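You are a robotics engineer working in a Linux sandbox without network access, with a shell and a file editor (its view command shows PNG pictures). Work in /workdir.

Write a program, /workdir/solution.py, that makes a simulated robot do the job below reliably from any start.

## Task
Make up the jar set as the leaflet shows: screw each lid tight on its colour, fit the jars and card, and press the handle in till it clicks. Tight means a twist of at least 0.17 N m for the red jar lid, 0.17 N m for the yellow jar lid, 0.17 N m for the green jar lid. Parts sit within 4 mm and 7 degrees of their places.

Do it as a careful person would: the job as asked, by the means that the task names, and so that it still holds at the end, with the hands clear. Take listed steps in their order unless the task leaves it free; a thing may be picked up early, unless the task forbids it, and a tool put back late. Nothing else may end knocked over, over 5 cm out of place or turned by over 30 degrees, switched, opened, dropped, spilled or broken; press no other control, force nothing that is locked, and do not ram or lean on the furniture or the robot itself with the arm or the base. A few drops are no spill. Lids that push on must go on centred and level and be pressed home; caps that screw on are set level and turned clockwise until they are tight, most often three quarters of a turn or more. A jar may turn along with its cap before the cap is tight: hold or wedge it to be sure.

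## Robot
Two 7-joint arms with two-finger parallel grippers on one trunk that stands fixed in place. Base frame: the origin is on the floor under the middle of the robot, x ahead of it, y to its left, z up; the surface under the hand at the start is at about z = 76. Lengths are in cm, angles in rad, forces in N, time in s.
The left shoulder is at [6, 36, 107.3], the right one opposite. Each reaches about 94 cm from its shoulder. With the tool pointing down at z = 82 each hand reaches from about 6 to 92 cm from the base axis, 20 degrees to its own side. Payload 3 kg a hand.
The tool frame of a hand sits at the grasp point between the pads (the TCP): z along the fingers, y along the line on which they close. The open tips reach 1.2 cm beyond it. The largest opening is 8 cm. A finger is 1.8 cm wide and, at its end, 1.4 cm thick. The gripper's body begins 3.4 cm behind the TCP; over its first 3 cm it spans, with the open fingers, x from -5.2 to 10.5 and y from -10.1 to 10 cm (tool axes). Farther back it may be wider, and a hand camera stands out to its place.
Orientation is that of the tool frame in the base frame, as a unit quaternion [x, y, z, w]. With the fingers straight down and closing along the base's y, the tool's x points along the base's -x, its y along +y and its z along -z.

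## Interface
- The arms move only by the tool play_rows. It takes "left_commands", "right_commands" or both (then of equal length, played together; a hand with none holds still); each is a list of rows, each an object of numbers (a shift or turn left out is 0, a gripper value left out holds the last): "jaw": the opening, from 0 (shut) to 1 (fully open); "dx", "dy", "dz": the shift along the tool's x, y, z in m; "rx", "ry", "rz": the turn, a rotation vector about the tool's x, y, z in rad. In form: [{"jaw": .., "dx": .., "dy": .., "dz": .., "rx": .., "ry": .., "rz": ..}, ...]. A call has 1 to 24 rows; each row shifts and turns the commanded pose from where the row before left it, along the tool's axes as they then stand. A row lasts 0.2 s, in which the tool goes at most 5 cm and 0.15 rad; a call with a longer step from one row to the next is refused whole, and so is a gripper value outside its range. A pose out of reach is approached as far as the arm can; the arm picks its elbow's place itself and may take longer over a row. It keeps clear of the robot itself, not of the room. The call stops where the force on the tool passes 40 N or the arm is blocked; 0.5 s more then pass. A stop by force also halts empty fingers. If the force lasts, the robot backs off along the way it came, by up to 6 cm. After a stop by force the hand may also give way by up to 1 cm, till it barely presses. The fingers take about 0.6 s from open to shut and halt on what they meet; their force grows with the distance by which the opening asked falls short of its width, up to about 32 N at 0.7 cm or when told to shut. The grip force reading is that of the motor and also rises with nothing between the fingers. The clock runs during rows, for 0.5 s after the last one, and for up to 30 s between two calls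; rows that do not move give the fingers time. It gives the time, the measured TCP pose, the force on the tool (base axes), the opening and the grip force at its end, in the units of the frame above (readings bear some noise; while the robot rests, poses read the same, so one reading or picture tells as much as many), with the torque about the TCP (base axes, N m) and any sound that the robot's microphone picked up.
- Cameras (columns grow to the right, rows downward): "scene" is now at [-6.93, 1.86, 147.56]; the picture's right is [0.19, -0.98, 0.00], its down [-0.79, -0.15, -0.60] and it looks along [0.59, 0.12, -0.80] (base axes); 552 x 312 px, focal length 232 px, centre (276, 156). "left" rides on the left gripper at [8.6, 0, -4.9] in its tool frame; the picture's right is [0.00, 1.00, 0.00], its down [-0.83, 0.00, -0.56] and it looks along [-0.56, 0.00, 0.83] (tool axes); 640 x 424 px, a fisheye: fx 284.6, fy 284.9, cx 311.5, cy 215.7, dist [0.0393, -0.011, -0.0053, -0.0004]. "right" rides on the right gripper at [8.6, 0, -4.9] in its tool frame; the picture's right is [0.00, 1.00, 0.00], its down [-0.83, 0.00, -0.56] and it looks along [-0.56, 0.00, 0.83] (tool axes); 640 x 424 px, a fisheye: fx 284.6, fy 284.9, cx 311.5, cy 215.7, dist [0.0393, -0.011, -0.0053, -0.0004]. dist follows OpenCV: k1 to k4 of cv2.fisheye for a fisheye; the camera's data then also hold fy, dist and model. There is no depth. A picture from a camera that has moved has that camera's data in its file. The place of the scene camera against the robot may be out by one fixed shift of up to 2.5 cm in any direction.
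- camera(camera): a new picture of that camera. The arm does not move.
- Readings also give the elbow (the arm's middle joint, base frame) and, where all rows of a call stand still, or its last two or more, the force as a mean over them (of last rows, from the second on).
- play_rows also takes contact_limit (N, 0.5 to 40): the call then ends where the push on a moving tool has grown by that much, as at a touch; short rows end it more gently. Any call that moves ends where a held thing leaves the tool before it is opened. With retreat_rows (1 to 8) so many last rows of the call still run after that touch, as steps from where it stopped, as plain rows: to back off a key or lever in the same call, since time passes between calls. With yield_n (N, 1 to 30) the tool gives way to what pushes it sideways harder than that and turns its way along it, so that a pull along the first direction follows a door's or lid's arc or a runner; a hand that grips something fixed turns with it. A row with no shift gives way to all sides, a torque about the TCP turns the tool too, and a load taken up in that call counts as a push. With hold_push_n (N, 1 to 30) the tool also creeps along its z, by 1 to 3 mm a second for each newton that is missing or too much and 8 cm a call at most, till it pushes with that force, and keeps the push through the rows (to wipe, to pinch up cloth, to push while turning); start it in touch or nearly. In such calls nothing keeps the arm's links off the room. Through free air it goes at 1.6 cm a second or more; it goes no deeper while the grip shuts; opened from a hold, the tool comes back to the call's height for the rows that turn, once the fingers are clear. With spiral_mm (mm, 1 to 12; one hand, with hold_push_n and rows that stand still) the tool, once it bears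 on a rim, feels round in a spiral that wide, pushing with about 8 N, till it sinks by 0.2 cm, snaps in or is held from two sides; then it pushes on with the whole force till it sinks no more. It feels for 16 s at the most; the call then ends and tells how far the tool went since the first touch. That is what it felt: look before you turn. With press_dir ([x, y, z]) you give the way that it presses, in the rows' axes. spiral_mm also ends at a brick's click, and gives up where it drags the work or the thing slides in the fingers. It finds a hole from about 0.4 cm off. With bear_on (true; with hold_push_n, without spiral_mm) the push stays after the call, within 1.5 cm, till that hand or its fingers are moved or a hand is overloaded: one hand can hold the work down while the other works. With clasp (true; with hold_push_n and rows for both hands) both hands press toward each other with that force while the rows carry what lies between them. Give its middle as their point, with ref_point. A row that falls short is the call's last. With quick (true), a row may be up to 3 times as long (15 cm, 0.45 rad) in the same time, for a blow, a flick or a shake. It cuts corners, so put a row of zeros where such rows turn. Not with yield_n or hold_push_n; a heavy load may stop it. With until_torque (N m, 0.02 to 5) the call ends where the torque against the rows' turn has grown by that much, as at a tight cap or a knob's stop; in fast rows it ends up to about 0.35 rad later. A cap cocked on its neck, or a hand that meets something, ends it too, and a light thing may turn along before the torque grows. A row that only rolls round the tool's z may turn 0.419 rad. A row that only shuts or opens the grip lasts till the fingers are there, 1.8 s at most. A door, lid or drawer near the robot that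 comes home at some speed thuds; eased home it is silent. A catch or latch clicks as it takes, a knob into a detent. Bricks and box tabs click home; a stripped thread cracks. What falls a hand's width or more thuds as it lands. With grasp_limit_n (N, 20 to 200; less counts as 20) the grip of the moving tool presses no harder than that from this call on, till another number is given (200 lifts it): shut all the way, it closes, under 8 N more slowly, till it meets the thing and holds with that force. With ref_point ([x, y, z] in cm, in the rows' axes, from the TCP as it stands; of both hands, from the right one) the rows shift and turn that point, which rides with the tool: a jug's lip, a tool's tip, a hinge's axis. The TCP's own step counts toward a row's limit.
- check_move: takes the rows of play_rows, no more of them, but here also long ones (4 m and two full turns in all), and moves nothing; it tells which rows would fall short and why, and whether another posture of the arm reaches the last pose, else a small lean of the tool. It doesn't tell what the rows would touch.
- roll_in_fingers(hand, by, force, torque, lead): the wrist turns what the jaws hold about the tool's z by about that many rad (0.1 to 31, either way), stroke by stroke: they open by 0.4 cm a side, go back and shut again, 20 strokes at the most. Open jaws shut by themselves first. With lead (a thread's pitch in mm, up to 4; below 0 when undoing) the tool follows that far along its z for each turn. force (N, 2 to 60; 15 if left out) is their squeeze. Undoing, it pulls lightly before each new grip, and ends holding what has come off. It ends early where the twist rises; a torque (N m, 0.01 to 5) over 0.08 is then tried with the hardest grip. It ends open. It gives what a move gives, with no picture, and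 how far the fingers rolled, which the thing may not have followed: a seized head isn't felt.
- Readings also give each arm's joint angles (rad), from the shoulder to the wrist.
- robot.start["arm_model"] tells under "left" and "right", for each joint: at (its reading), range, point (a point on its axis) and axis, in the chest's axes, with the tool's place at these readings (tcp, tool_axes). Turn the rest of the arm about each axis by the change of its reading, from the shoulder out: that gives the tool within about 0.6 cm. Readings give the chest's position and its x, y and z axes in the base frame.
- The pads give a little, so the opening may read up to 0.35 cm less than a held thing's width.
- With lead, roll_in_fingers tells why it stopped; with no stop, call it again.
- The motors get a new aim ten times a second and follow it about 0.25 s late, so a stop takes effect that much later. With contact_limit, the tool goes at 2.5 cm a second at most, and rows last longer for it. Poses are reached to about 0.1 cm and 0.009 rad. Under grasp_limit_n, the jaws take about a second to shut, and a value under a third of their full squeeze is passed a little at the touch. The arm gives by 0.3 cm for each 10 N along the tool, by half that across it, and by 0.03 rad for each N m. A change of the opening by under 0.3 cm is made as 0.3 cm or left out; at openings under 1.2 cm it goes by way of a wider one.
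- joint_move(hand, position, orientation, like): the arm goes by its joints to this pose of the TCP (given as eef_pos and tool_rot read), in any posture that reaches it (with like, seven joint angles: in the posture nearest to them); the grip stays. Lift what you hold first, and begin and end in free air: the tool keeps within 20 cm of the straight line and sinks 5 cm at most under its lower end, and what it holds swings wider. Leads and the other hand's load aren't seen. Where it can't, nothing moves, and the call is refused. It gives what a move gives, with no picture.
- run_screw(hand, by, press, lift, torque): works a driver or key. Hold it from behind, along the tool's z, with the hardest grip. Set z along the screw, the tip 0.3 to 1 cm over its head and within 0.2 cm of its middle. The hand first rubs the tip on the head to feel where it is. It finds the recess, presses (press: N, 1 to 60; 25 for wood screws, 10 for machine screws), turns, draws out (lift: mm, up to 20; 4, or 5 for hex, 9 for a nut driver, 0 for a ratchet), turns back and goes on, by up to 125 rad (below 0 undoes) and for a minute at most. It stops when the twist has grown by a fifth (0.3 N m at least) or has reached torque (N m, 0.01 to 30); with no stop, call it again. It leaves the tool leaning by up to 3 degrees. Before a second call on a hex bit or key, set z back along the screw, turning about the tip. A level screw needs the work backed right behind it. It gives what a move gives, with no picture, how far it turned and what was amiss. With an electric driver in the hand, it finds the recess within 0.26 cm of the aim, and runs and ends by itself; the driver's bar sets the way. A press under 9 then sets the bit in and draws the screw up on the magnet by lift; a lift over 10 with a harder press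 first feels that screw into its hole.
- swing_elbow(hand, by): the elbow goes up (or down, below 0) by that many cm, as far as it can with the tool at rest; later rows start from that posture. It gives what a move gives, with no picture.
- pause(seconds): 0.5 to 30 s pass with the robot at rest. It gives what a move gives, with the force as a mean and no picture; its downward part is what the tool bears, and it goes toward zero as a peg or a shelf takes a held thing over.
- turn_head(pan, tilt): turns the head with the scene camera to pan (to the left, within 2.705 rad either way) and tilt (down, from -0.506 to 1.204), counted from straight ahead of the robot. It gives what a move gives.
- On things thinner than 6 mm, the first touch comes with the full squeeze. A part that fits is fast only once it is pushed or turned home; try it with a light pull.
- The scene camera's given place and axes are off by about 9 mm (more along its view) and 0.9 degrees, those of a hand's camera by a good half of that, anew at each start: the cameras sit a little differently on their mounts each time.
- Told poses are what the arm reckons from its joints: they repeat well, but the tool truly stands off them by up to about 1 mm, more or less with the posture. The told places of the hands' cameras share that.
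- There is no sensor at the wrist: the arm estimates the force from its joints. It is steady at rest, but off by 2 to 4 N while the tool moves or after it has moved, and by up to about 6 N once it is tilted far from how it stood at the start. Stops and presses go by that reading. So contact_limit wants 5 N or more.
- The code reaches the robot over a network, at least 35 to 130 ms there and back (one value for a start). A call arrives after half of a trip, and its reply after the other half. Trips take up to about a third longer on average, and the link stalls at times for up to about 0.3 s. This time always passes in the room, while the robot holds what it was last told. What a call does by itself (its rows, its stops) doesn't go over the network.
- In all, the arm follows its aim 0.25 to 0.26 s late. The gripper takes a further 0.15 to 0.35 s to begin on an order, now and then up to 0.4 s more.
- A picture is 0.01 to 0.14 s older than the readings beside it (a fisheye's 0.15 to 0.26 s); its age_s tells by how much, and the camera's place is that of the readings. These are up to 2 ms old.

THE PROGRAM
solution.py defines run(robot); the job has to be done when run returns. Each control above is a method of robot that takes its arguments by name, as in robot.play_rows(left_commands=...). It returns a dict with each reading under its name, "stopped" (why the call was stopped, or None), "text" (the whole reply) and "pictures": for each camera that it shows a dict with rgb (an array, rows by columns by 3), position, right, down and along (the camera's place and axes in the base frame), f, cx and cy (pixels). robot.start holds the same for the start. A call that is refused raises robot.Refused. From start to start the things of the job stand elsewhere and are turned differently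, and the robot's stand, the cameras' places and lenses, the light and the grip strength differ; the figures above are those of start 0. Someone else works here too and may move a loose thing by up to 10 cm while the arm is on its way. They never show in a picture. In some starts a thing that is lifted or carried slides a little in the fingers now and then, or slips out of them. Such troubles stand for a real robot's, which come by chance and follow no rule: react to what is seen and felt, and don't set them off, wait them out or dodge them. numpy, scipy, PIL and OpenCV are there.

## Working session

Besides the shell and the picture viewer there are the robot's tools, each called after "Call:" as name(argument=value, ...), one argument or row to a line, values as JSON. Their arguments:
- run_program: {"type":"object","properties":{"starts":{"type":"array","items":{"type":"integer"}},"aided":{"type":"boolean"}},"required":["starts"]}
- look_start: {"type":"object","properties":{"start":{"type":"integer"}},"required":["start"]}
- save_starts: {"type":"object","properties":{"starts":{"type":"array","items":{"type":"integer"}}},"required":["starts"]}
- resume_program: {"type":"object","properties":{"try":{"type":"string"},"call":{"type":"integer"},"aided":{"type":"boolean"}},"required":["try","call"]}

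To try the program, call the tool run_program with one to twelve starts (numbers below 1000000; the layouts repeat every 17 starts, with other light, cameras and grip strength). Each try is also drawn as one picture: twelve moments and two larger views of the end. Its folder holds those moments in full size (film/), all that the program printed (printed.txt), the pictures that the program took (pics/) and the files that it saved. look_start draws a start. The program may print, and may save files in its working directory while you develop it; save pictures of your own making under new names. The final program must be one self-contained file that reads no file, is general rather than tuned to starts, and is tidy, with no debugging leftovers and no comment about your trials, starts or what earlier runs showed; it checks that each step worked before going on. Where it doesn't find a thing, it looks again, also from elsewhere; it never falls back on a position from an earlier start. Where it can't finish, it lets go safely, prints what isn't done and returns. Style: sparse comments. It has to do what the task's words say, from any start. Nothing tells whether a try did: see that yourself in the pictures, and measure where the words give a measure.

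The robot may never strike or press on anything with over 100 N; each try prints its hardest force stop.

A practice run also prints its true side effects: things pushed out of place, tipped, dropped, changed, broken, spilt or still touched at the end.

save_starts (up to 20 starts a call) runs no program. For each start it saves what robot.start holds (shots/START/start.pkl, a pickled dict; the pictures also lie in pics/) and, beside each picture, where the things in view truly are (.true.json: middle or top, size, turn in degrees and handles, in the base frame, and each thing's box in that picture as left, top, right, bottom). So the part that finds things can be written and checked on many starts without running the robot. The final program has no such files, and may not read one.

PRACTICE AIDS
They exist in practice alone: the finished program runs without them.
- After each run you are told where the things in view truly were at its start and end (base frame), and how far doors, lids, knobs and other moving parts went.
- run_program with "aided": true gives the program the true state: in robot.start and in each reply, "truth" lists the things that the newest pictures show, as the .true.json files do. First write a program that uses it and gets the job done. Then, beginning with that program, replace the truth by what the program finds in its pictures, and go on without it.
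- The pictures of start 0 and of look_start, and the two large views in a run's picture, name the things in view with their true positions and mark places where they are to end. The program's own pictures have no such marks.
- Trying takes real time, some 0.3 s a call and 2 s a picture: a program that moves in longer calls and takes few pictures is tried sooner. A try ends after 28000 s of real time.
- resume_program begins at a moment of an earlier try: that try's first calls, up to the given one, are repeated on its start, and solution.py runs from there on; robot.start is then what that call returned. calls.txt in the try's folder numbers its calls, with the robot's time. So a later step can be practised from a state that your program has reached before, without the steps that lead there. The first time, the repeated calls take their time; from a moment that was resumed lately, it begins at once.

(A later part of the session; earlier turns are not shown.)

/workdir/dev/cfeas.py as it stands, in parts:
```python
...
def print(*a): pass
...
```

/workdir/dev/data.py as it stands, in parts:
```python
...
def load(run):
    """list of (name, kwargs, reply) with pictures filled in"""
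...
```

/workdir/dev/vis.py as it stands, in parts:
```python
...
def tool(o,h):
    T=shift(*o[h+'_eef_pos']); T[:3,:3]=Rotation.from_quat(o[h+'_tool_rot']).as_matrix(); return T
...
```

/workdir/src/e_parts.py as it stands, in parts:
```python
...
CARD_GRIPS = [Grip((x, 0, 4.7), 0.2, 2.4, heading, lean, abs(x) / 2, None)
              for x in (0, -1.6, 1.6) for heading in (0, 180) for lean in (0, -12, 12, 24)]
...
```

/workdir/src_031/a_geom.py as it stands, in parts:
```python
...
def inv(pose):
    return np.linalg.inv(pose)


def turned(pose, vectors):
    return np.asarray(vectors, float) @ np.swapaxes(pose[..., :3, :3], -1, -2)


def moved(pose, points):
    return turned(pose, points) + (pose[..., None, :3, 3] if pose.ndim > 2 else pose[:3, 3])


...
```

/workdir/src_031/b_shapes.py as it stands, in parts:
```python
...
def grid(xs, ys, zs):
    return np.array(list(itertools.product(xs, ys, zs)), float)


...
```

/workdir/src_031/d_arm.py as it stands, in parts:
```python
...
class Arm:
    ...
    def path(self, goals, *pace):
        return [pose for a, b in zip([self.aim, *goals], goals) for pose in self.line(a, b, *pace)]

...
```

View /workdir/runs/033_start212/film.png

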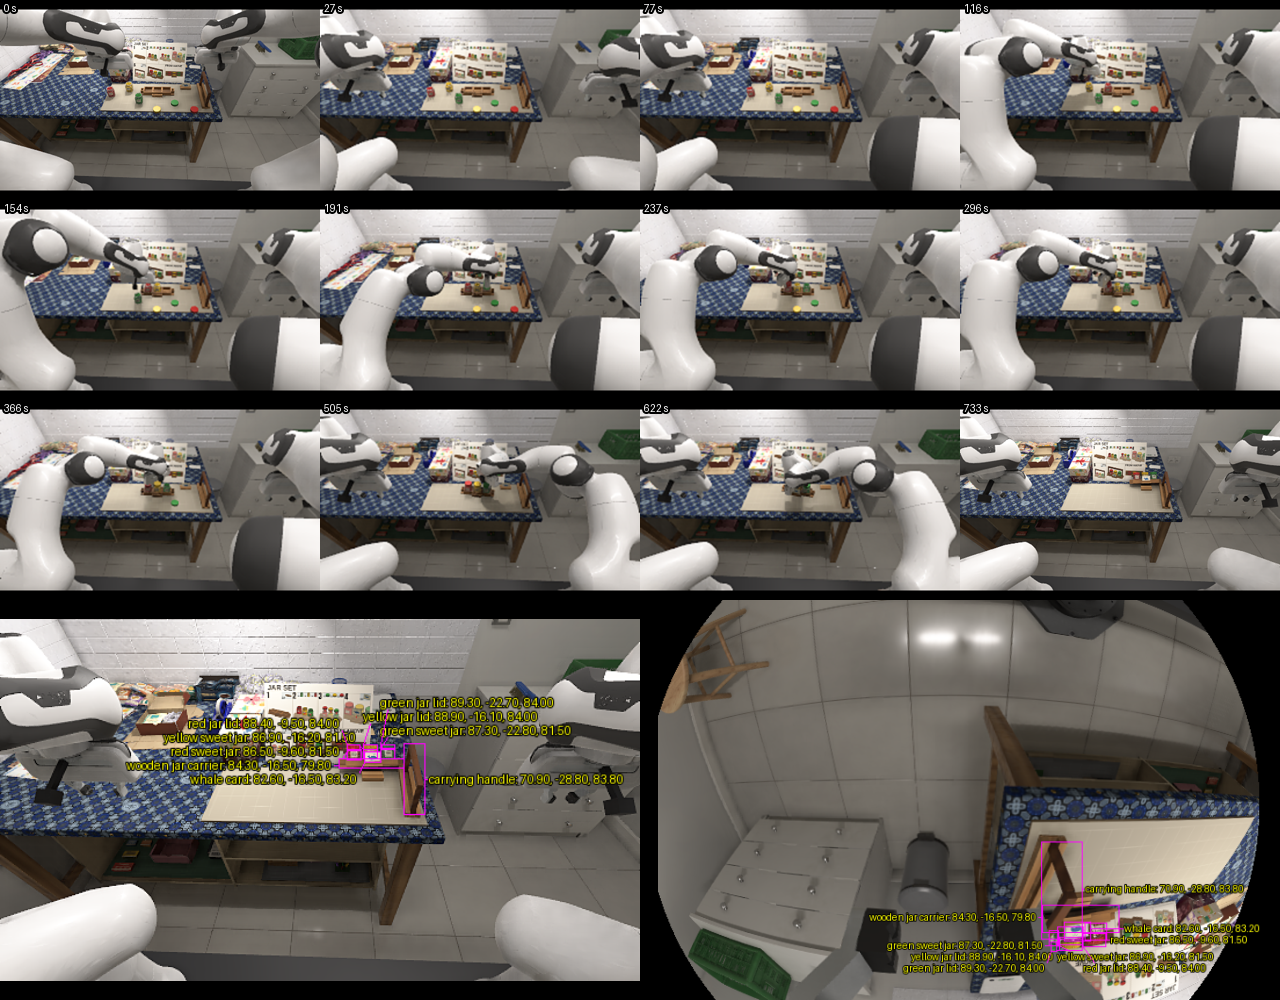

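```bash
cd /workdir && python dev/calls.py 033_start212 412 452 | cut -c1-260; cat dev/calls.py; cat dev/show.py | head -40
```

```text
412 right 14 {} t 597.2 [70.46, -16.46, 92.09] F [-0.5, 0.6, -0.5] w 6.0 
413 pause {'seconds': 0.5}
414 camera {'camera': 'right'}
415 right 15 {} t 602.6 [79.48, -14.85, 88.13] F [0.0, 1.8, 0.0] w 2.39 
416 pause {'seconds': 0.5}
417 camera {'camera': 'right'}
418 right 2 {} t 604.9 [79.47, -14.77, 86.02] F [0.4, 1.3, -0.1] w 2.39 
419 right 5 {'contact_limit': 9} t 607.2 [79.51, -14.78, 82.08] F [-0.1, 0.2, 1.4] w 2.39 
420 right 1 {} t 608.4 [79.46, -14.8, 82.13] F [0.0, 0.2, 2.3] w 0.15 
421 right 13 {} t 611.6 [61.47, 9.81, 93.99] F [0.2, 0.8, -0.5] w 0.15 
422 pause {'seconds': 0.5}
423 camera {'camera': 'right'}
424 right 6 {} t 614.9 [70.13, 7.41, 84.57] F [0.7, 1.4, 0.3] w 0.15 
425 pause {'seconds': 0.5}
426 camera {'camera': 'right'}
427 right 1 {} t 617.1 [70.11, 7.29, 84.56] F [0.1, 1.0, 0.6] w 0.15 
428 pause {'seconds': 0.5}
429 right 16 {'contact_limit': 7} t 620.4 [70.28, 7.3, 83.66] F [0.1, 0.9, 0.7] w 0.15 stopped in row 8 (right hand): the force on the tool changed by as much as was asked; the 
430 right 1 {} t 621.1 [70.09, 7.27, 84.44] F [0.4, 0.9, -1.3] w 0.15 
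431 right 1 {} t 621.9 [70.11, 7.08, 84.49] F [0.5, 0.6, -0.4] w 0.15 
432 pause {'seconds': 0.5}
433 right 15 {'contact_limit': 7} t 625.4 [70.29, 7.03, 83.39] F [0.1, 1.5, 0.1] w 0.15 stopped in row 9 (right hand): the force on the tool changed by as much as was asked; the 
434 right 2 {} t 626.4 [70.07, 7.08, 84.33] F [-0.2, 1.0, -5.4] w 0.15 
435 right 1 {} t 627.2 [70.21, 7.62, 84.34] F [0.1, 1.4, -4.5] w 0.15 
436 pause {'seconds': 0.5}
437 right 15 {'contact_limit': 7} t 630.0 [70.26, 7.61, 84.06] F [0.6, 1.6, -0.5] w 0.15 stopped in row 6 (right hand): the force on the tool changed by as much as was asked; the 
438 right 1 {} t 630.8 [70.15, 7.55, 84.52] F [-0.1, 1.8, -1.3] w 0.15 
439 right 1 {} t 631.6 [70.27, 7.26, 84.56] F [0.7, 1.5, -0.4] w 0.15 
440 pause {'seconds': 0.5}
441 right 15 {'contact_limit': 7} t 634.3 [70.44, 7.23, 84.08] F [0.5, 1.6, -0.6] w 0.15 stopped in row 5 (right hand): the force on the tool changed by as much as was asked; the 
442 right 1 {} t 635.1 [70.28, 7.21, 84.5] F [0.3, 0.7, -0.7] w 0.15 
443 right 1 {} t 635.9 [69.94, 7.34, 84.44] F [0.4, 1.3, -1.2] w 0.15 
444 pause {'seconds': 0.5}
445 right 15 {'contact_limit': 7} t 639.4 [70.18, 7.36, 83.38] F [0.2, 0.8, -0.7] w 0.15 stopped in row 9 (right hand): the force on the tool changed by as much as was asked; the 
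446 right 2 {} t 640.4 [69.98, 7.31, 84.32] F [0.6, 0.5, -5.9] w 0.15 
447 right 13 {} t 643.6 [79.42, -14.94, 85.0] F [-1.6, 1.0, 6.1] w 0.15 
448 pause {'seconds': 0.5}
449 camera {'camera': 'right'}
450 right 1 {} t 645.7 [79.55, -14.84, 85.0] F [-1.8, -2.5, 12.9] w 0.15 
451 pause {'seconds': 0.5}
452 right 19 {'contact_limit': 7} t 648.2 [79.56, -14.71, 84.95] F [-0.1, 0.1, 0.9] w 0.15 stopped in row 4 (right hand): the force on the tool changed by as much as was asked; the 
import sys; sys.path.insert(0,'/workdir/dev')
from data import *
log=load(glob.glob('/workdir/runs/'+sys.argv[1]+'*')[0])
for i in range(int(sys.argv[2]),min(int(sys.argv[3])+1,len(log))):
    n,kw,o=log[i]; h=[k for k in kw if k.endswith('commands')]; h=h[0].split('_')[0] if h else ''
    if n=='play_rows': print(i,h,len(kw[h+'_commands']),{k:v for k,v in kw.items() if 'comm' not in k},'t',o['time_s'],o[h+'_eef_pos'],'F',o[h+'_contact_force'],'w',o[h+'_grip_width'],(o['stopped'] or '')[:90],*[l for l in o['text'].split('\n') if l.startswith('heard')])
    elif n=='check_move': print(i,n,o['text'][:300])
    else: print(i,n,kw)
"""show.py run cols scale call...  : pictures taken at these calls, with the fits noted there"""
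import sys,glob; sys.path.insert(0,'/workdir/dev')
from vis import *
for f in ('d_arm','e_parts'): exec(compile(open(f'/workdir/src/{f}.py').read(), f, 'exec'))
def rundir(r): return glob.glob('/workdir/runs/'+r+'*')[0] if not os.path.isdir(r) else r
def view_at(log,i):
    n,kw,o=log[i]; c=kw['camera']; last=[l[2] for l in log[:i] if 'left_eef_pos' in l[2]][-1]
    notes=o.get('notes') or [x for l in log[:i] for x in l[2].get('notes',[])][-1:] or [x for l in log for x in l[2].get('notes',[])][:1]
    seat=notes[0][6][c=='right']; t=tool(last,c)
    v=View(pic(o['pictures'][c]),t@inv(tool(log[0][2],c))@told(log[0][2]['pictures'][c]),seat,t,last[c+'_grip_width']).balance(notes[0][5])
    v.cam=c; v.file=o['pictures'][c]['file']; v.notes=o.get('notes',[]); v.truth={t['name']:t for t in o.get('truth') or []}; v.reading=last
    return v
if __name__=='__main__':
    log=load(rundir(sys.argv[1])); cols=int(sys.argv[2]); sc=float(sys.argv[3]); I=[]
    for i in map(int,sys.argv[4:]):
        while log[i][0]!='camera': i-=1
        v=view_at(log,i); im=np.ascontiguousarray(draw(v,[(PARTS[n[1]].shape,n[3] if n[3] is not None else n[2]) for n in v.notes],sc))
        cv2.putText(im,str(i),(5,18),0,.6,(255,255,0),2); I.append(im)
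    save([I[k:k+cols] for k in range(0,len(I),cols)])
```

```bash
cd /workdir && cat src/b_shapes.py; grep -h -B1 -A6 "way card" runs/03[12]_*/debug.txt | grep -c . ; for d in runs/03[123]_*; do python dev/brief.py $(basename $d) | grep -a " card [LR]" | cut -c1-150; done
```

```text
# ---------------------------------------------------------------- shapes

class Solid:
    """A union of boxes."""

    def __init__(self, frames=(), halves=()):
        self.frames = np.reshape(frames, (-1, 4, 4))
        self.halves = np.reshape(halves, (-1, 3))

    def at(self, pose):
        return Solid(pose @ self.frames, self.halves)

    def __add__(self, other):
        return Solid(np.concatenate([self.frames, other.frames]), np.concatenate([self.halves, other.halves]))

    def holds(self, points):
        return (np.abs(moved(inv(self.frames), points)) < self.halves[:, None]).all(-1).any(0)

    def hides(self, eye, points, grow=-0.04):
        back = inv(self.frames)
        start = moved(back, eye[None])
        way = moved(back, points) - start
        way[np.abs(way) < 1e-9] = 1e-9
        middle, span = -start / way, (self.halves[:, None] + grow) / np.abs(way)
        enter, leave = (middle - span).max(-1), (middle + span).min(-1)
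        return ((enter < leave) & (enter < 1) & (leave > 0)).any(0)

    def gap(self, poses, other):
        """Clearance to the other solid, for this one at each of the poses."""
        poses = np.reshape(poses, (-1, 4, 4))
        if not len(other.halves) or not len(self.halves):
            return np.full(len(poses), np.inf)
        rel = inv(poses[:, None] @ self.frames)[:, :, None] @ other.frames
        rot, way = rel[..., :3, :3], rel[..., :3, 3]
        size = np.abs(rot)
        mine = np.abs(way) - self.halves[:, None] - np.einsum('nabij,bj->nabi', size, other.halves)
        theirs = (np.abs(np.einsum('nabij,nabi->nabj', rot, way)) - other.halves
                  - np.einsum('nabij,ai->nabj', size, self.halves))
        return np.maximum(mine.max(-1), theirs.max(-1)).min((1, 2))


def boxes(*extents):
    ends = np.reshape(extents, (-1, 3, 2))
    return Solid([shift(*middle) for middle in ends.mean(-1)], np.abs(ends[..., 1] - ends[..., 0]) / 2)


def walls(x, y, outer, inner, top):
    (a, b), (c, d) = np.divide(outer, 2), np.divide(inner, 2)
    return boxes((x - a, x + a, y - b, y - d, 0, top), (x - a, x + a, y + d, y + b, 0, top),
                 (x - a, x - c, y - b, y + b, 0, top), (x + c, x + a, y - b, y + b, 0, top))


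def pieces(a, b, length):
    points = np.linspace(a, b, max(1, round(math.dist(a, b) / length)) + 1)
    return list(zip(points[:-1], points[1:]))


def box_edges(solid, length):
    """The creases of a union of axis-aligned boxes, cut into short pieces."""
    found = {}
    for pose, half in zip(solid.frames, solid.halves):
        for axis in range(3):
            along, u, v = np.roll(np.eye(3), -axis, 0)
            around = np.array([u + v, u - v, v - u, -u - v])
            for corner in around * half + pose[:3, 3]:
                line = corner + np.arange(0.05 - half[axis], half[axis], 0.1)[:, None] * along
                crease = sum(solid.holds(line + 0.02 * way) for way in around) % 2
                for start, end in np.flatnonzero(np.diff(crease, prepend=0, append=0)).reshape(-1, 2):
                    if end - start > 6:
                        found.update({tuple(np.round(a + b, 1)): (a, b) for a, b in pieces(line[start], line[end - 1], length)})
    return np.array(list(found.values()))


def ring(radius, z, count):
    angle = np.linspace(0, 2 * np.pi, count + 1)
    return np.stack([radius * np.cos(angle), radius * np.sin(angle), np.full_like(angle, z)], 1)


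def grid(xs, ys, zs):
    return np.array(list(itertools.product(xs, ys, zs)), float)


class Shape:
    """A kind of thing: its bulk, the edges to fit and the colours to look for.

    Each probe is (points, colour, weight, facing). An edge with a facing is only seen from that
    side; labelled edges run anticlockwise round a pale patch.
    """

    def __init__(self, bulk, edges, probes=(), solid=Solid(), facing=None, labelled=False):
        self.bulk, self.edges, self.probes, self.solid = bulk, edges, probes, solid
        self.facing = np.zeros((len(edges), 3)) if facing is None else np.array(facing)
        self.labelled = np.broadcast_to(labelled, len(edges))
        self.middle = bulk.frames[0, :3, 3]

    def bearing(self, riders):
        """This shape together with others, which are (shape, pose) pairs. The most central probes come first."""
        load = sum((shape.bulk.at(pose) for shape, pose in riders), Solid())
        parts = [(self, np.eye(4)), *riders]
        probes = [(moved(pose, points), colour, weight * (0.6 if shape is self else 0.6 / len(riders)), None)
                  for shape, pose in sorted(parts[::-1], key=lambda part: math.hypot(*part[1][:2, 3]) > 1)
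                  for points, colour, weight, facing in shape.probes if facing is None]
        return Shape(self.bulk + load, np.concatenate([moved(pose, shape.edges.reshape(-1, 3)) for shape, pose in parts]).reshape(-1, 2, 3),
                     probes, self.solid + load, np.concatenate([turned(pose, shape.facing) for shape, pose in parts]),
                     np.concatenate([shape.labelled for shape, _ in parts]))


PITCH, FLOOR, WALL_TOP = 6.55, 0.8, 3.0
SLOT_Y, SOCKET_X = -4.43, 11.0
JAR_HALF, JAR_HEIGHT, LABEL_MIDDLE = 2.55, 7.3, 4.065
LID_RADIUS, LID_HEIGHT = 2.5, 1.6
CARD_HEIGHT, HANDLE_HEIGHT, GROOVE_FLOOR = 4.6, 12.8, 0.5


def carrier_shape():
    solid = boxes((-12.2, 12.2, -3.275, 3.275, 0, FLOOR)) + walls(0, SLOT_Y, (7.15, 1.35), (6.45, 0.55), 2.0)
    for x in (-PITCH, 0, PITCH):
        solid += walls(x, 0, (6.55, 6.55), (5.46, 5.46), WALL_TOP)
    for x in (-SOCKET_X, SOCKET_X):
        solid += walls(x, 0, (2.15, 3.2), (1.3, 2.15), WALL_TOP)
    body = np.vstack([grid(np.linspace(-9.4, 9.4, 7), (-2.9, 2.9), (2.6,)),
                      grid((-11.8, 11.8), (-2.8, 0, 2.8), (0.4,)), grid((-11.7, 11.7), (-1.2, 1.2), (2.6,))])
    slot = grid((-3, -1, 1, 3), (-4.7,), (1.6,))
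    beside = np.vstack([slot * (1, -1, 1), grid((-8, -5.5, 5.5, 8), (-5, 5), (1.6,)), grid((-13.5, 13.5), (-2, 2), (1,))])
    bulk = boxes((-9.83, 9.83, -3.28, 3.28, 0, WALL_TOP), (-12.2, 12.2, -3.28, 3.28, 0, FLOOR),
                 (-12.1, 12.1, -1.6, 1.6, 0, WALL_TOP), (-3.6, 3.6, -5.1, 0, 0, 2.0))
    return Shape(bulk, box_edges(solid, 2.2), [(body, 'wood', 0.8, None), (slot, 'wood', 0.2, None),
                                               (beside, 'wood', -0.3, None)], solid)


def jar_shape(colour):
    outline = np.array([(-1, -1), (1, -1), (1, 1), (-1, 1), (-1, -1)]) * (1.32, 1.125) + (0, LABEL_MIDDLE)
    outline = np.insert(outline, 1, -2.6, 1)
    label = np.array([piece for a, b in zip(outline, outline[1:]) for piece in pieces(a, b, 0.8)])
    sweets = np.vstack([grid((-1.6, 1.6), (-1.6, 1.6), (1.2, 2.0, 5.2)), ring(1.2, 6.3, 8)[1:]])
    edges, facing, probes = [], [], [(sweets, colour, 0.6, None)]
    for quarter in range(4):
        side = spin('z', 90 * quarter)
        edges.append(moved(side, label))
        facing += [-side[:3, 1]] * len(label)
        paper = grid((-1, 0, 1), (-2.6,), (3.25, 4.05, 4.85))
        border = np.vstack([grid((-1, 0, 1), (-JAR_HALF,), (2.5, 5.55)), grid((-1.7, 1.7), (-JAR_HALF,), (3.4, 4.6))])
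        probes += [(moved(side, paper), 'pale', 0.6, -side[:3, 1]), (moved(side, border), 'pale', -0.5, -side[:3, 1])]
    bulk = boxes((-JAR_HALF, JAR_HALF, -JAR_HALF, JAR_HALF, 0, JAR_HEIGHT))
    return Shape(bulk, np.concatenate(edges), probes, facing=facing, labelled=True)


def lid_shape(colour):
    edges, facing = [], []
    for z, up in ((LID_HEIGHT, 1), (0, -1)):
        rim = ring(LID_RADIUS, z, 24)
        edges += list(zip(rim, rim[1:]))
        facing += [(0, 0, 0) if up > 0 else ((a + b) * (1, 1, 0) / 5) for a, b in zip(rim, rim[1:])]
    body = np.vstack([ring(2.2, 1.35, 12)[1:], ring(2.2, 0.3, 8)[1:], ring(0.8, 0.8, 3)[1:]])
    beside = np.vstack([ring(3.2, 1.6, 12)[1:], ring(1.5, 5.5, 6)[1:]])
    return Shape(boxes((-LID_RADIUS, LID_RADIUS, -LID_RADIUS, LID_RADIUS, 0, LID_HEIGHT)), np.array(edges),
                 [(body, colour, 1.0, None), (beside, colour, -0.6, None)], facing=facing)


def plain_shape(solid, length, probes=()):
    return Shape(solid, box_edges(solid, length), probes, solid)


def card_shape():
    """The card has the same whale on both faces."""
    solid = boxes((-3, 3, -0.1, 0.1, 0, CARD_HEIGHT))
    tail, back, body, paper = (np.insert(points, 1, -0.1, 1) for points in (
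        [(-0.45, 1.52), (-0.88, 1.82), (-1.2, 2.35), (-1.7, 2.87)],
        [(-0.9, 2.7), (-0.3, 2.98), (0.35, 3.06), (0.98, 2.94), (1.4, 2.62), (1.54, 2.1)],
        [(-0.6, 2.0), (-0.6, 2.5), (0, 2.3), (0, 2.75), (0.6, 2.7), (1.2, 2.3), (-1.1, 2.55), (-1.45, 2.95)],
        [(-1.5, 1.5), (-2.1, 2.2), (-0.5, 3.6), (1.6, 3.3), (2.1, 2.2), (1.7, 1.3), (0.3, 0.9)]))
    rim, whale = box_edges(solid, 0.8), np.array([*zip(tail, tail[1:]), *zip(back, back[1:])])
    edges, facing, probes = [rim], [(0, 0, 0)] * len(rim), []
    for side in (np.eye(4), spin('z', 180)):
        edges.append(moved(side, whale))
        facing += [-side[:3, 1]] * len(whale)
        probes += [(moved(side, points), colour, weight, -side[:3, 1])
                   for points, colour, weight in ((body, 'blue', 0.7), (paper, 'blue', -0.6), (paper, 'pale', 0.3))]
    return Shape(solid, np.concatenate(edges), probes, solid, facing, np.any(facing, 1))


def handle_shape():
    solid = boxes((-11.45, 11.45, -0.9, 0.9, 11.4, HANDLE_HEIGHT),
                  (-11.45, -10.65, -0.9, 0.9, 0, 12), (10.65, 11.45, -0.9, 0.9, 0, 12))
    wood = np.vstack([grid(np.linspace(-11, 11, 9), (-0.5, 0.5), (12.1,)), grid((-11.05, 11.05), (-0.5, 0.5), (3, 6, 9))])
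    beside = np.vstack([grid((-8, -4, 0, 4, 8), (0,), (9, 15.2)), grid((-13.5, -8.6, 8.6, 13.5), (0,), (7,))])
    return plain_shape(solid, 1.1, [(wood, 'dark wood', 1.0, None), (beside, 'dark wood', -0.25, None)])


def stand_shape(length, width, groove, height, content=Solid()):
    """A wooden strip with a groove along it."""
    x, y = length / 2, width / 2
    solid = boxes((-x, x, -y, y, 0, GROOVE_FLOOR), (-x, x, -y, -groove / 2, 0, height), (-x, x, groove / 2, y, 0, height))
    wood = grid(np.linspace(0.4 - x, x - 0.4, 6), (0.4 - y, y - 0.4), (0.3, height - 0.3))
    beside = np.vstack([grid((-x - 1, x + 1), (-1, 1), (height,)), grid((-x / 2, x / 2), (-y - 1, y + 1), (height,))])
    shape = plain_shape(solid, 2.0, [(wood, 'wood', 1.0, None), (beside, 'wood', -0.5, None)])
    shape.solid += content.at(shift(z=GROOVE_FLOOR))
    return shape


BOARD = plain_shape(boxes((-14.5, 14.5, -37, 37, -0.9, 0)), 3.0)
CARD, HANDLE = card_shape(), handle_shape()
BLOCK, HOLDER = stand_shape(8, 4, 0.4, 1.7, CARD.solid), stand_shape(25, 5, 2.1, 2.1, HANDLE.solid)
CARRIER = carrier_shape()
JARS = {colour: jar_shape(colour) for colour in COLOURS}
LIDS = {colour: lid_shape(colour) for colour in COLOURS}

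PALM = boxes((-2.2, 2.2, -10.3, 10.3, -12, -3.4), (-3.2, 3.2, -4, 4, -12, -7), (-5.3, 0, -1.7, 1.7, -8.5, -4.2),
             (-4.6, 4.6, -9.5, 4.6, -28, -11))
CAMERA = boxes((7, 10.9, -1.3, 1.3, -8.6, -4.6), (2, 8, -0.6, 0.6, -10, -6.6))


def fingers(width):
    parts = [(0.9, 0, 1.4, -0.6, 1.2), (1.0, 0.4, 1.95, -1.4, -0.6), (1.1, 0.8, 2.6, -3.4, -1.4)]
    return boxes(*[(-x, x, side * (width / 2 + a), side * (width / 2 + b), top, tip)
                   for x, a, b, top, tip in parts for side in (-1, 1)])


def hand(width):
    return PALM + CAMERA + fingers(width)


def pads(width):
    """The outline of the dark finger pads, as the hand's camera sees it."""
    outline = np.array([((0.9, 0.15, 0.83), (0.9, 0.85, 0.83)), ((0.9, 0.92, 0.8), (0.9, 0.92, 0.15)),
                        ((0.9, 0.92, 0.15), (0.9, 0.92, -0.5)), ((0.8, 0.83, -0.67), (-0.8, 0.83, -0.67)),
                        ((-0.9, 0.75, -0.67), (-0.9, 0.15, -0.67))]) + (0, width / 2, 0)
    dark = np.vstack([grid((0.9,), (0.1, 0.45, 0.8), (-0.5, 0.1, 0.7)), grid((-0.7, 0.1), (0.1, 0.6), (-0.65,))])
    metal = np.vstack([grid((0.9,), (1.15,), (-0.5, -0.1, 0.3, 0.7)), grid((-0.6, 0.3), (1.2,), (-1.1,)), [(0.9, 1.6, -1.2)]])
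    probes = [((points + (0, width / 2, 0)) * (1, side, 1), 'pale', weight, None)
              for points, weight in ((dark, -1), (metal, 1)) for side in (-1, 1)]
    return Shape(fingers(width), np.concatenate([outline, outline[:, ::-1] * (1, -1, 1)]), probes, labelled=True)
161
   [391] card L 1.3 g0 0.54
   [405] card L 3.6 g8 0.57
   [403] card R 1.1 g12 0.58
   [392] card L 0.8 g0 1.10 1.80 1.76 1.72 1.76 1.74 1.76 1.76 0.53 !![448] card: it does not go into its slot!!
   [453] card L 0.7 g0 0.47
   [442] card L 4.0 g0 0.52
   [453] card R 2.0 g2 0.57
   [419] card R 3.0 g12 0.59
   [387] card R 1.8 g12 1.01 0.55
   [413] card R 2.0 g2 0.56
   [420] card L 3.1 g0 0.61
   [440] card R 1.0 g12 1.16 0.76
   [477] card R 1.5 g12 0.55
   [398] card L 3.5 g8 0.57
   [421] card R 1.2 g12 0.54
   [427] card L 2.0 g0 0.55
   [431] card L 1.5 g0 0.58
   [425] card R 3.0 g12 0.61
   [413] card R 1.2 g12 0.95 0.54
   [411] card R 1.2 g12 1.31 1.03 1.74 1.69 1.05 2.85 2.88 2.90 2.89 2.77 2.79 2.67 2.78 2.68 !![491] card: it does not go into its slot!!
   [496] card R 1.2 g12 !![502] card: the card is not where it was seen!! <refound card (1.97 -2.18 -3.30 -58.1 48.0)> !![516] card: there is no room 
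```

```bash
cd /workdir && cat dev/dbg.py dev/rec.py dev/data.py | head -150; python dev/show.py 033_start212 2 1.0 417 423 426 449
```

```text
np.set_printoptions(precision=2, suppress=True, linewidth=200)
NAMES = {'carrier': 'wooden jar carrier', 'card': 'whale card', 'handle': 'carrying handle', 'block': 'slotted block', 'holder': 'handle holder',
         **{c + ' jar': c + ' sweet jar' for c in COLOURS}, **{c + ' lid': c + ' jar lid' for c in COLOURS}}
LOG = open('debug.txt', 'w')
_print = print
def print(*a):
    s = ' '.join(map(str, a)); LOG.write('[%d] %s\n' % (len(REC.log) - 1, s)); LOG.flush()
    if not s.startswith(' '): _print('[%d]' % (len(REC.log) - 1), s)
def error(name, pose):
    e = error_(name, pose)
    return e if e is None else '(%.2f %.2f %.2f %.1f %.1f)' % tuple(e)
def error_(name, pose):
    t = REC.truth.get(NAMES[name])
    if not t: return None
    mid = {'carrier': (0, -0.91, 1.5), 'card': (0, 0, 2.3), 'handle': (0, 0, 6.4), 'block': (0, 0, .85), 'holder': (0, 0, 1.05)}.get(name, (0, 0, 3.65) if 'jar' in name else (0, 0, .8))
    per = 90 if 'jar' in name else 360 if name in ('carrier', 'card') else 180
    return np.r_[moved(pose, np.array(mid, float)) - t['centre'], 0 if 'lid' in name else wrap(yaw_of(pose) - t['yaw'], per), tilt_of(pose) - t['tilt']]
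def check(job, tag, *names, seen=None, start=None):
    for n in names:
        was = job.where[n] if start is None else start
        REC.log[-1][2].setdefault('notes', []).append((tag, n, was.copy(), seen and seen.pose, {k: v.copy() for k, v in job.where.items()}, job.board, [a.seat for a in job.arms], dict(job.riders)))
        print('  ', tag, n, 'was', error(n, was), *(('fit', error(n, seen.pose), 'sh %.2f n %d lk %.2f' % (seen.share, seen.count, seen.looks)) if seen else ()))
def screwlog(job, arm, name, angle):
    r = job.link.reading
    print('   screw %.0f z %.2f F %.0f T %.2f' % (angle, arm.pose[2, 3], r[arm.name + '_contact_force'][2], arm.torque), job.link.heard)

import pickle as _pk
class Recorder:
    def __init__(s, robot):
        s._r = robot; s.Refused = robot.Refused; s.start = robot.start; s.log = [('start', {}, s.slim(robot.start))]; s.truth = {}
        s.note(robot.start)
    def note(s, o):
        for t in o.get('truth') or []: s.truth[t['name']] = t
    def slim(s, o):
        o = dict(o); o['pictures'] = {c: {k: v for k, v in p.items() if k != 'rgb'} for c, p in o.get('pictures', {}).items()}
        return o
    def __getattr__(s, name):
        f = getattr(s._r, name)
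        def call(**kw):
            try: o = f(**kw)
            except s.Refused as e:
                s.log.append((name, kw, {'refused': str(e), 'pictures': {}})); raise
            s.log.append((name, kw, s.slim(o))); s.note(o)
            return o
        return call
_run = run
REC = None
def run(robot):
    global REC
    REC = Recorder(robot)
    try: _run(REC)
    finally: _pk.dump(REC.log, open('log.pkl', 'wb'))
import sys, glob, os, pickle, json, numpy as np, cv2
def load(run):
    """list of (name, kwargs, reply) with pictures filled in"""
    d = run if os.path.isdir(run) else '/workdir/runs/' + run
    log = pickle.load(open(d + '/log.pkl', 'rb'))
    files = sorted((f for f in glob.glob(d + '/pics/*.png') if not os.path.basename(f).startswith('000_')), key=lambda f: int(os.path.basename(f).split('_')[0]))
    k = 0
    resumed = not os.path.exists(d + '/pics/000_left.png')
    if resumed: k = len(log[0][2]['pictures']); log[0][2]['pictures'] = {}
    for name, kw, o in log:
        for c, p in o['pictures'].items():
            if name == 'start': f = d + f'/pics/000_{c}.png'
            else: f = files[k]; k += 1; assert c in f, (f, c)
            p['file'] = f
    if resumed: log[0][2]['pictures'] = {c: p for l in log[2:5] for c, p in l[2]['pictures'].items()}
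    return log
def pic(p):
    p = dict(p); p['rgb'] = cv2.imread(p['file'])[..., ::-1].copy(); return p
def surveys():
    return sorted(glob.glob('/workdir/runs/01[56]_start*'), key=lambda s: int(s.split('start')[1]))
def truths(log):
    T = {}
    for _, _, o in log:
        for t in o.get('truth') or []: T[t['name']] = t
    return T
```

View /workdir/tmp/a.png

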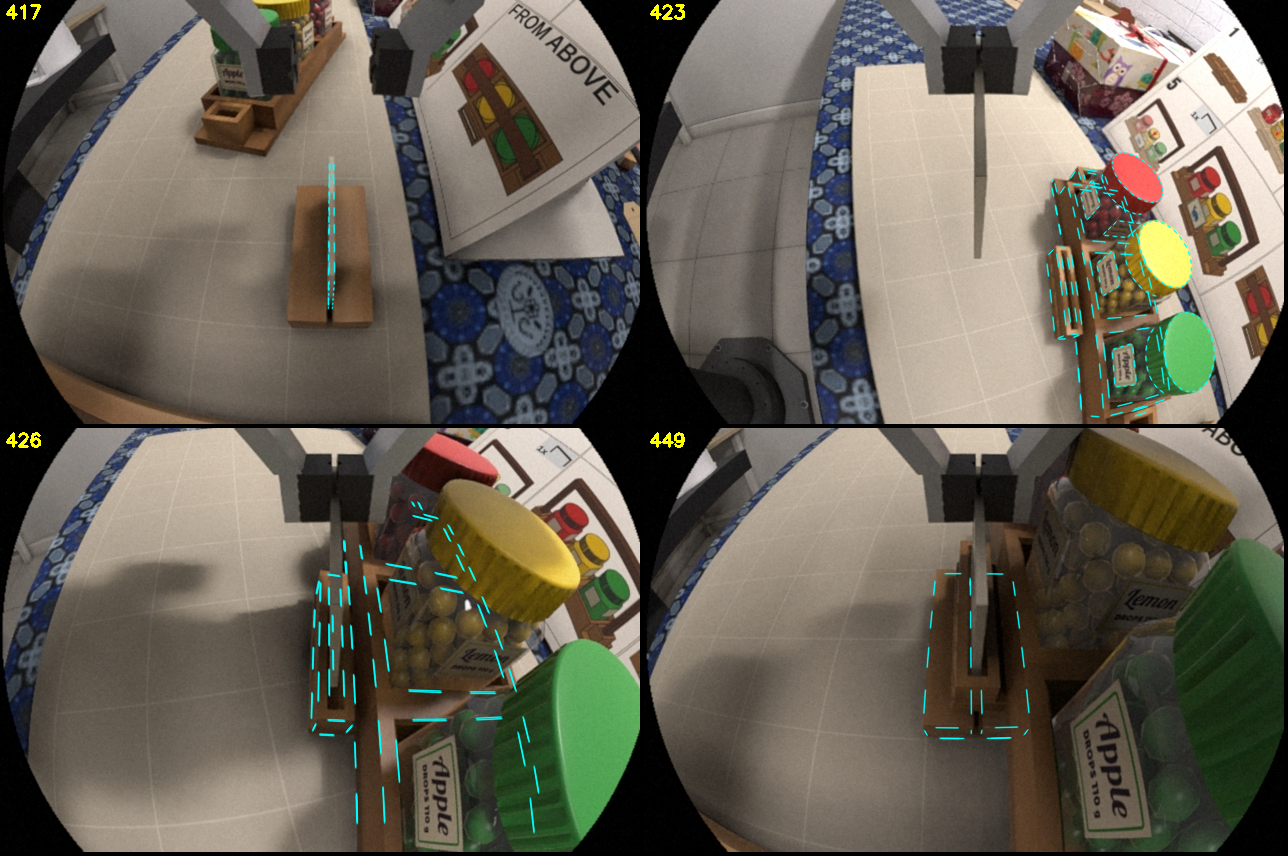

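```bash
cd /workdir && cat dev/vis.py | head -60; python - <<'E'
import sys; sys.path.insert(0,'/workdir/dev')
from data import *
log=load('/workdir/runs/033_start212')
for i in (417,423,426,449):
    for t in log[i][2]['truth']:
        if t['name'] in('whale card','wooden jar carrier'): print(i,{k:v for k,v in t.items() if k!='box'})
print(log[429][2].keys()); print(log[429][2]['text'])
E
```

```text
import sys, time; sys.path.insert(0,'/workdir/dev')
from data import *
for f in ('a_geom','b_shapes','c_vision'): exec(compile(open(f'/workdir/src/{f}.py').read(), f, 'exec'))
def tool(o,h):
    T=shift(*o[h+'_eef_pos']); T[:3,:3]=Rotation.from_quat(o[h+'_tool_rot']).as_matrix(); return T
def told(p):
    T=shift(*p['position']); T[:3,:3]=Rotation.from_matrix(np.stack([p[k] for k in ('right','down','along')],1)).as_matrix(); return T
def views_of(log, mounts=None):
    last=log[0][2]; out=[]
    for n,kw,o in log:
        if 'left_eef_pos' in o: last=o
        for c,p in o['pictures'].items():
            hd=() if c=='scene' else (tool(last,c),last[c+'_grip_width'])
            tl=told(p) if c=='scene' else tool(last,c)@inv(tool(log[0][2],c))@told(log[0][2]['pictures'][c])
            v=View(pic(p),tl,np.eye(4) if not mounts or c not in mounts else mounts[c],*hd); v.truth={t['name']:t for t in o.get('truth') or []}; v.cam=c; v.first=n=='start'; v.file=p['file']; out.append(v)
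    return out
def vec(T): return np.r_[T[:3,3],np.degrees(rotvec(T))]
def draw(v,items,scale=3,crop=None,others=Solid(),pad=25,size=None):
    im=cv2.imread(v.file)[...,::-1]
    E=[(Edges(s,p,v,0.2,others),s,p) for s,p in items]
    if crop:
        uv=v.project(np.vstack([moved(p,s.edges).reshape(-1,3) for s,p in items])); lo=np.clip(uv.min(0)-pad,0,[630,414]).astype(int); hi=np.clip(uv.max(0)+pad,lo+10,[640,424]).astype(int)
    else: lo=np.array([0,0]); hi=np.array(im.shape[1::-1])
    if size: scale=size/max(hi-lo)
    im=cv2.resize(im[lo[1]:hi[1],lo[0]:hi[0]],None,fx=scale,fy=scale,interpolation=cv2.INTER_CUBIC)
    for e,s,p in E:
        for a,b in moved(p,s.edges[e.index]):
            q=((v.project(np.array([a*.75+b*.25,a*.25+b*.75]))-lo+.5)*scale-.5)*16
            cv2.line(im,tuple(q[0].astype(int)),tuple(q[1].astype(int)),(0,255,255),1,cv2.LINE_AA,4)
    return im[::-1,::-1] if v.cam!='scene' else im
def save(rows,f='/workdir/tmp/a.png'):
    R=[]
    for r in rows:
        h=max(i.shape[0] for i in r); R.append(np.hstack([np.pad(i,((0,h-i.shape[0]),(0,4),(0,0))) for i in r]))
    w=max(r.shape[1] for r in R); cv2.imwrite(f,np.vstack([np.pad(r,((0,4),(0,w-r.shape[1]),(0,0))) for r in R])[...,::-1])
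np.set_printoptions(precision=2,suppress=True,linewidth=170)
NAMES={'carrier':'wooden jar carrier','card':'whale card','handle':'carrying handle','block':'slotted block','holder':'handle holder',**{c+' jar':c+' sweet jar' for c in COLOURS},**{c+' lid':c+' jar lid' for c in COLOURS}}
def error(name,pose,T):
    t=T[NAMES[name]]; mid={'carrier':(0,-0.91,1.5),'card':(0,0,2.3),'handle':(0,0,6.4),'block':(0,0,.85),'holder':(0,0,1.05)}.get(name,(0,0,3.65) if 'jar' in name else (0,0,.8))
    d=moved(pose,np.array(mid,float))-t['centre']; per=90 if 'jar' in name else 360 if name=='carrier' else 180
    return np.r_[d,0 if 'lid' in name else wrap(yaw_of(pose)-t['yaw'],per),tilt_of(pose)-t['tilt']]
417 {'name': 'wooden jar carrier', 'centre': [74.0, 4.6, 78.4], 'size': [24.4, 8.5, 3.0], 'yaw': -106.0, 'tilt': 0, 'foot_top_z': [76.9, 79.9]}
417 {'name': 'whale card', 'centre': [79.5, -16.3, 79.7], 'size': [6.0, 0.2, 4.6], 'yaw': -90.0, 'tilt': 0, 'foot_top_z': [77.4, 82.0]}
423 {'name': 'wooden jar carrier', 'centre': [74.0, 4.6, 78.4], 'size': [24.4, 8.5, 3.0], 'yaw': -106.0, 'tilt': 0, 'foot_top_z': [76.9, 79.9]}
423 {'name': 'whale card', 'centre': [61.5, 8.4, 91.3], 'size': [6.0, 0.2, 4.6], 'yaw': -105.0, 'tilt': 11, 'foot_top_z': [88.9, 93.8]}
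426 {'name': 'wooden jar carrier', 'centre': [74.0, 4.6, 78.4], 'size': [24.4, 8.5, 3.0], 'yaw': -106.0, 'tilt': 0, 'foot_top_z': [76.9, 79.9]}
426 {'name': 'whale card', 'centre': [70.1, 5.9, 81.9], 'size': [6.0, 0.2, 4.6], 'yaw': -106.0, 'tilt': 11, 'foot_top_z': [79.4, 84.4]}
449 {'name': 'wooden jar carrier', 'centre': [82.9, -16.2, 80.1], 'size': [24.4, 8.5, 3.0], 'yaw': -90.0, 'tilt': 5, 'foot_top_z': [77.8, 82.4]}
449 {'name': 'whale card', 'centre': [79.4, -16.3, 82.3], 'size': [6.0, 0.2, 4.6], 'yaw': -90.0, 'tilt': 4, 'foot_top_z': [79.8, 84.8]}
dict_keys(['stopped', 'text', 'time_s', 'left_eef_pos', 'left_tool_rot', 'left_contact_force', 'left_ft_torque', 'left_grip_width', 'left_gripper_force', 'left_joint angles', 'left_elbow', 'right_eef_pos', 'right_tool_rot', 'right_contact_force', 'right_ft_torque', 'right_grip_width', 'right_gripper_force', 'right_joint angles', 'right_elbow', "right joints allow a turn about the tool's z of", 'chest position', 'chest axes', 'head pan, tilt', 'stopped in row 8 (right hand)', 'truth', 'pictures'])
time_s: 620.4
left_eef_pos: [35.91, 45.94, 108.08]
left_tool_rot: [0.0, 1.0, 0.001, 0.0]
left_contact_force: [-1.4, -0.2, -1.9]
left_ft_torque: [-0.04, 0.19, 0.03]
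left_grip_width: 6.04
left_gripper_force: 0.1
left_joint angles: [-0.438, -0.768, 0.106, 2.726, 0.077, 1.182, -0.391]
left_elbow: [-8.19, 28.4, 135.69]
right_eef_pos: [70.28, 7.3, 83.66]
right_tool_rot: [-0.597, 0.797, -0.068, 0.052]
right_contact_force: [0.1, 0.9, 0.7]
right_ft_torque: [-0.22, -0.19, 0.04]
right_grip_width: 0.15
right_gripper_force: 37.2
right_joint angles: [0.183, 1.096, 0.689, 1.192, -0.881, 1.026, -0.279]
right_elbow: [35.6, -25.19, 116.08]
right joints allow a turn about the tool's z of: [2.967, -3.316]
chest position: [-0.02, -0.01, 107.28]
chest axes: [[1.0, 0.0, 0.0], [0.0, 1.0, 0.0], [0.0, 0.0, 1.0]]
head pan, tilt: [0.035, 0.777]
stopped in row 8 (right hand): the force on the tool changed by as much as was asked; the commanded pose now lies on the row's line, as far along as the tool got
```

```bash
cd /workdir && cat > dev/cardrot.py <<'E'
import sys,re; sys.path.insert(0,'/workdir/dev')
from vis import *
for f in ('d_arm','e_parts'): exec(compile(open(f'/workdir/src/{f}.py').read(), f, 'exec'))
for d in sorted(sum((glob.glob('/workdir/runs/'+p+'*') for p in sys.argv[1:]),[])):
    try: txt=open(d+'/debug.txt').read(); log=pickle.load(open(d+'/log.pkl','rb'))
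    except Exception: continue
    for m in re.finditer(r'\[(\d+)\]\s+way card (\w+) \S+ grip (\d+)',txt):
        i0,h,g=int(m[1]),m[2],int(m[3]); last=None; out=[]
        shorts=[x[2] for x in re.finditer(r'\[(\d+)\]\s+short (\S+)',txt) if i0<int(x[1])<i0+36][:3]
        for i in range(i0,min(i0+22,len(log))):
            n,kw,o=log[i]
            if 'left_eef_pos' in o: last=o
            if n=='camera' and last and last[h+'_grip_width']<0.5:
                t=[t for t in o.get('truth') or [] if t['name']=='whale card']
                if not t: continue
                t=t[0]; T=tool(last,h); P=T@inv(CARD_GRIPS[g].pose) if g<len(CARD_GRIPS) else None
                c=moved(P,grid((-3,3),(-.1,.1),(0,4.6)))
                dd=turned(inv(T),np.array(t['centre'])-moved(P,np.array([0,0,2.3])))
                out.append('d(%.2f %.2f %.2f) ext %+.2f'%(*dd,t['foot_top_z'][1]-t['foot_top_z'][0]-np.ptp(c[:,2])))
        print(os.path.basename(d),h[0],'g%d'%g,*out,shorts)
E
python dev/cardrot.py 02[3-9] 03
```

```text
023_start0 l g0 d(0.01 -0.00 0.16) ext -0.08 d(0.03 -0.06 0.06) ext +0.03 ['0.72']
023_start5 r g18 d(-0.02 -0.04 -0.00) ext +0.01 d(-0.00 -0.01 0.01) ext +0.03 ['0.56']
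024_start104 r g12 d(-0.02 0.02 0.03) ext +0.02 d(-0.10 0.02 -0.05) ext +0.04 ['0.54']
024_start106 l g8 d(0.18 0.01 -0.01) ext +0.03 d(0.15 -0.03 -0.04) ext +0.02 ['0.58']
024_start110 r g12 d(-0.00 0.04 -0.01) ext +0.00 d(-0.02 0.00 0.01) ext +0.01 ['0.56']
024_start111 r g12 d(-0.01 -0.05 0.03) ext +0.04 d(0.06 -0.07 -0.03) ext +0.01 ['0.56']
025_start103 r g12 d(-0.02 -0.03 -0.02) ext +0.00 d(0.08 -0.00 -0.01) ext +0.03 ['0.57']
025_start109 l g8 d(-0.04 0.01 -0.02) ext +0.03 d(-0.09 0.00 -0.04) ext +0.01 ['1.23', '1.15', '1.11']
025_start112 r g12 d(-0.04 0.05 0.02) ext +0.01 d(0.02 0.08 -0.04) ext +0.03 ['0.56']
025_start113 l g8 d(-29.18 -54.85 27.34) ext -2.12 d(-29.18 -54.85 27.34) ext -2.12 []
025_start113 l g0 d(-6.67 1.42 11.70) ext -2.12 []
025_start113 l g4 []
025_start113 l g20 []
025_start113 l g20 []
025_start114 r g12 d(-0.24 -0.06 0.33) ext +0.43 d(-0.18 -0.08 0.33) ext +0.43 ['1.29', '0.78']
025_start114 l g16 []
025_start114 l g19 []
025_start114 l g8 []
025_start115 r g12 d(0.05 0.05 -0.01) ext +0.03 d(-0.04 0.04 -0.01) ext +0.04 ['0.54']
025_start116 l g0 d(0.11 -0.05 0.07) ext +0.03 d(0.09 -0.08 0.08) ext +0.03 ['0.63']
025_start117 l g0 d(-0.02 -0.05 -0.00) ext +0.01 d(0.02 0.03 0.06) ext +0.02 ['0.60']
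025_start118 r g12 d(-0.01 -0.03 -0.09) ext -0.07 d(-0.07 -0.02 -0.06) ext +0.01 ['0.53']
025_start119 l g0 d(0.04 -0.01 0.08) ext +0.03 d(-0.03 0.03 0.11) ext +0.01 ['0.54']
025_start122 l g0 d(0.07 -0.08 -0.05) ext +0.00 d(-0.01 -0.13 -0.03) ext +0.03 ['0.55']
025_start124 r g2 d(0.00 -0.04 0.00) ext +0.03 d(0.00 0.06 -0.05) ext +0.03 ['0.54']
026_start0 l g0 []
026_start0 l g8 d(-5.11 -0.18 12.60) ext -4.41 []
026_start0 l g8 d(-6.38 0.27 12.61) ext -4.43 []
026_start0 l g8 d(-6.21 0.43 12.59) ext -4.42 []
026_start0 l g8 d(-6.38 0.34 12.60) ext -4.40 []
026_start0 l g8 d(-6.47 -0.16 12.61) ext -4.41 []
026_start0 l g8 d(-6.22 0.30 12.57) ext -4.41 []
026_start0 l g8 d(-6.20 0.43 12.60) ext -4.42 []
026_start0 l g8 d(-6.26 0.32 12.59) ext -4.44 []
026_start12 r g12 []
027_start115 r g12 []
028_start115 r g12 []
028_start115 r g4 d(-9.27 -0.00 12.59) ext -4.40 []
028_start115 r g4 d(-9.23 -0.08 12.59) ext -4.41 []
028_start115 r g4 d(-9.24 -0.23 12.67) ext -4.42 []
029_start115 r g12 []
029_start115 r g4 d(-11.15 -0.09 12.59) ext -4.40 []
029_start115 r g4 d(-8.86 0.03 11.35) ext -0.00 d(0.09 0.06 0.03) ext +0.01 d(0.04 -0.01 -0.00) ext +0.02 ['0.51']
030_start115 r g12 []
031_start108 l g0 d(0.03 0.03 0.03) ext +0.01 d(0.09 0.04 0.03) ext +0.01 ['0.54']
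031_start113 l g8 d(0.08 -0.06 0.04) ext +0.08 d(0.06 -0.01 0.00) ext +0.04 ['0.57']
031_start114 r g12 d(-0.07 -0.04 -0.00) ext +0.03 d(-0.11 -0.05 0.02) ext +0.01 ['0.58']
031_start119 l g0 d(0.06 0.00 0.01) ext +0.00 d(-0.01 0.02 0.53) ext +0.02 ['1.10', '1.80', '1.76']
031_start119 l g0 d(0.01 0.01 0.01) ext +0.03 d(0.05 -0.01 0.01) ext +0.03 ['0.47']
031_start122 l g0 d(-0.04 -0.13 -0.09) ext +0.01 d(0.10 -0.11 -0.03) ext +0.04 ['0.52']
031_start124 r g2 d(-0.01 -0.00 -0.01) ext +0.03 d(-0.03 0.04 0.01) ext +0.04 ['0.57']
032_start205 r g12 d(0.03 0.01 -0.04) ext +0.03 d(-0.00 0.06 0.03) ext +0.03 ['0.59']
032_start208 r g12 d(0.08 -0.05 0.01) ext +0.01 d(0.07 -0.00 -0.00) ext +0.01 ['1.01', '0.55']
032_start209 r g2 d(0.00 -0.04 -0.03) ext +0.02 d(0.05 -0.02 -0.03) ext +0.03 ['0.56']
032_start211 l g0 d(0.02 0.00 0.07) ext +0.03 d(0.02 0.02 0.06) ext +0.03 ['0.61']
032_start212 r g12 d(-0.11 0.00 0.16) ext +0.22 d(-0.10 0.03 0.19) ext +0.23 d(-0.15 0.04 0.19) ext +0.10 d(-0.13 0.06 0.14) ext +0.22 ['1.16', '0.76']
032_start213 r g12 d(-0.00 0.04 -0.10) ext +0.03 d(-0.05 0.04 -0.04) ext +0.03 ['0.55']
032_start214 l g8 d(-0.07 -0.10 0.05) ext -0.01 d(0.02 -0.06 0.03) ext +0.01 ['0.57']
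032_start217 r g12 d(-0.11 0.02 0.01) ext +0.03 d(-0.05 0.03 -0.03) ext +0.01 ['0.54']
032_start218 l g0 d(0.02 -0.00 -0.03) ext -0.01 d(0.05 0.03 -0.01) ext +0.02 ['0.55']
032_start219 l g0 d(0.13 0.04 -0.02) ext +0.01 d(0.06 -0.04 -0.06) ext +0.04 ['0.58']
032_start220 r g12 d(-0.07 -0.01 0.02) ext -0.09 d(-0.04 0.02 0.10) ext -0.07 ['0.61']
033_start206 r g12 d(-0.02 -0.05 0.05) ext +0.03 d(0.01 -0.01 0.02) ext +0.04 ['0.95', '0.54']
033_start212 r g12 d(-0.27 0.06 0.32) ext +0.33 d(-0.16 0.05 0.27) ext +0.42 ['1.31', '1.03', '1.74']
033_start212 r g12 []
```

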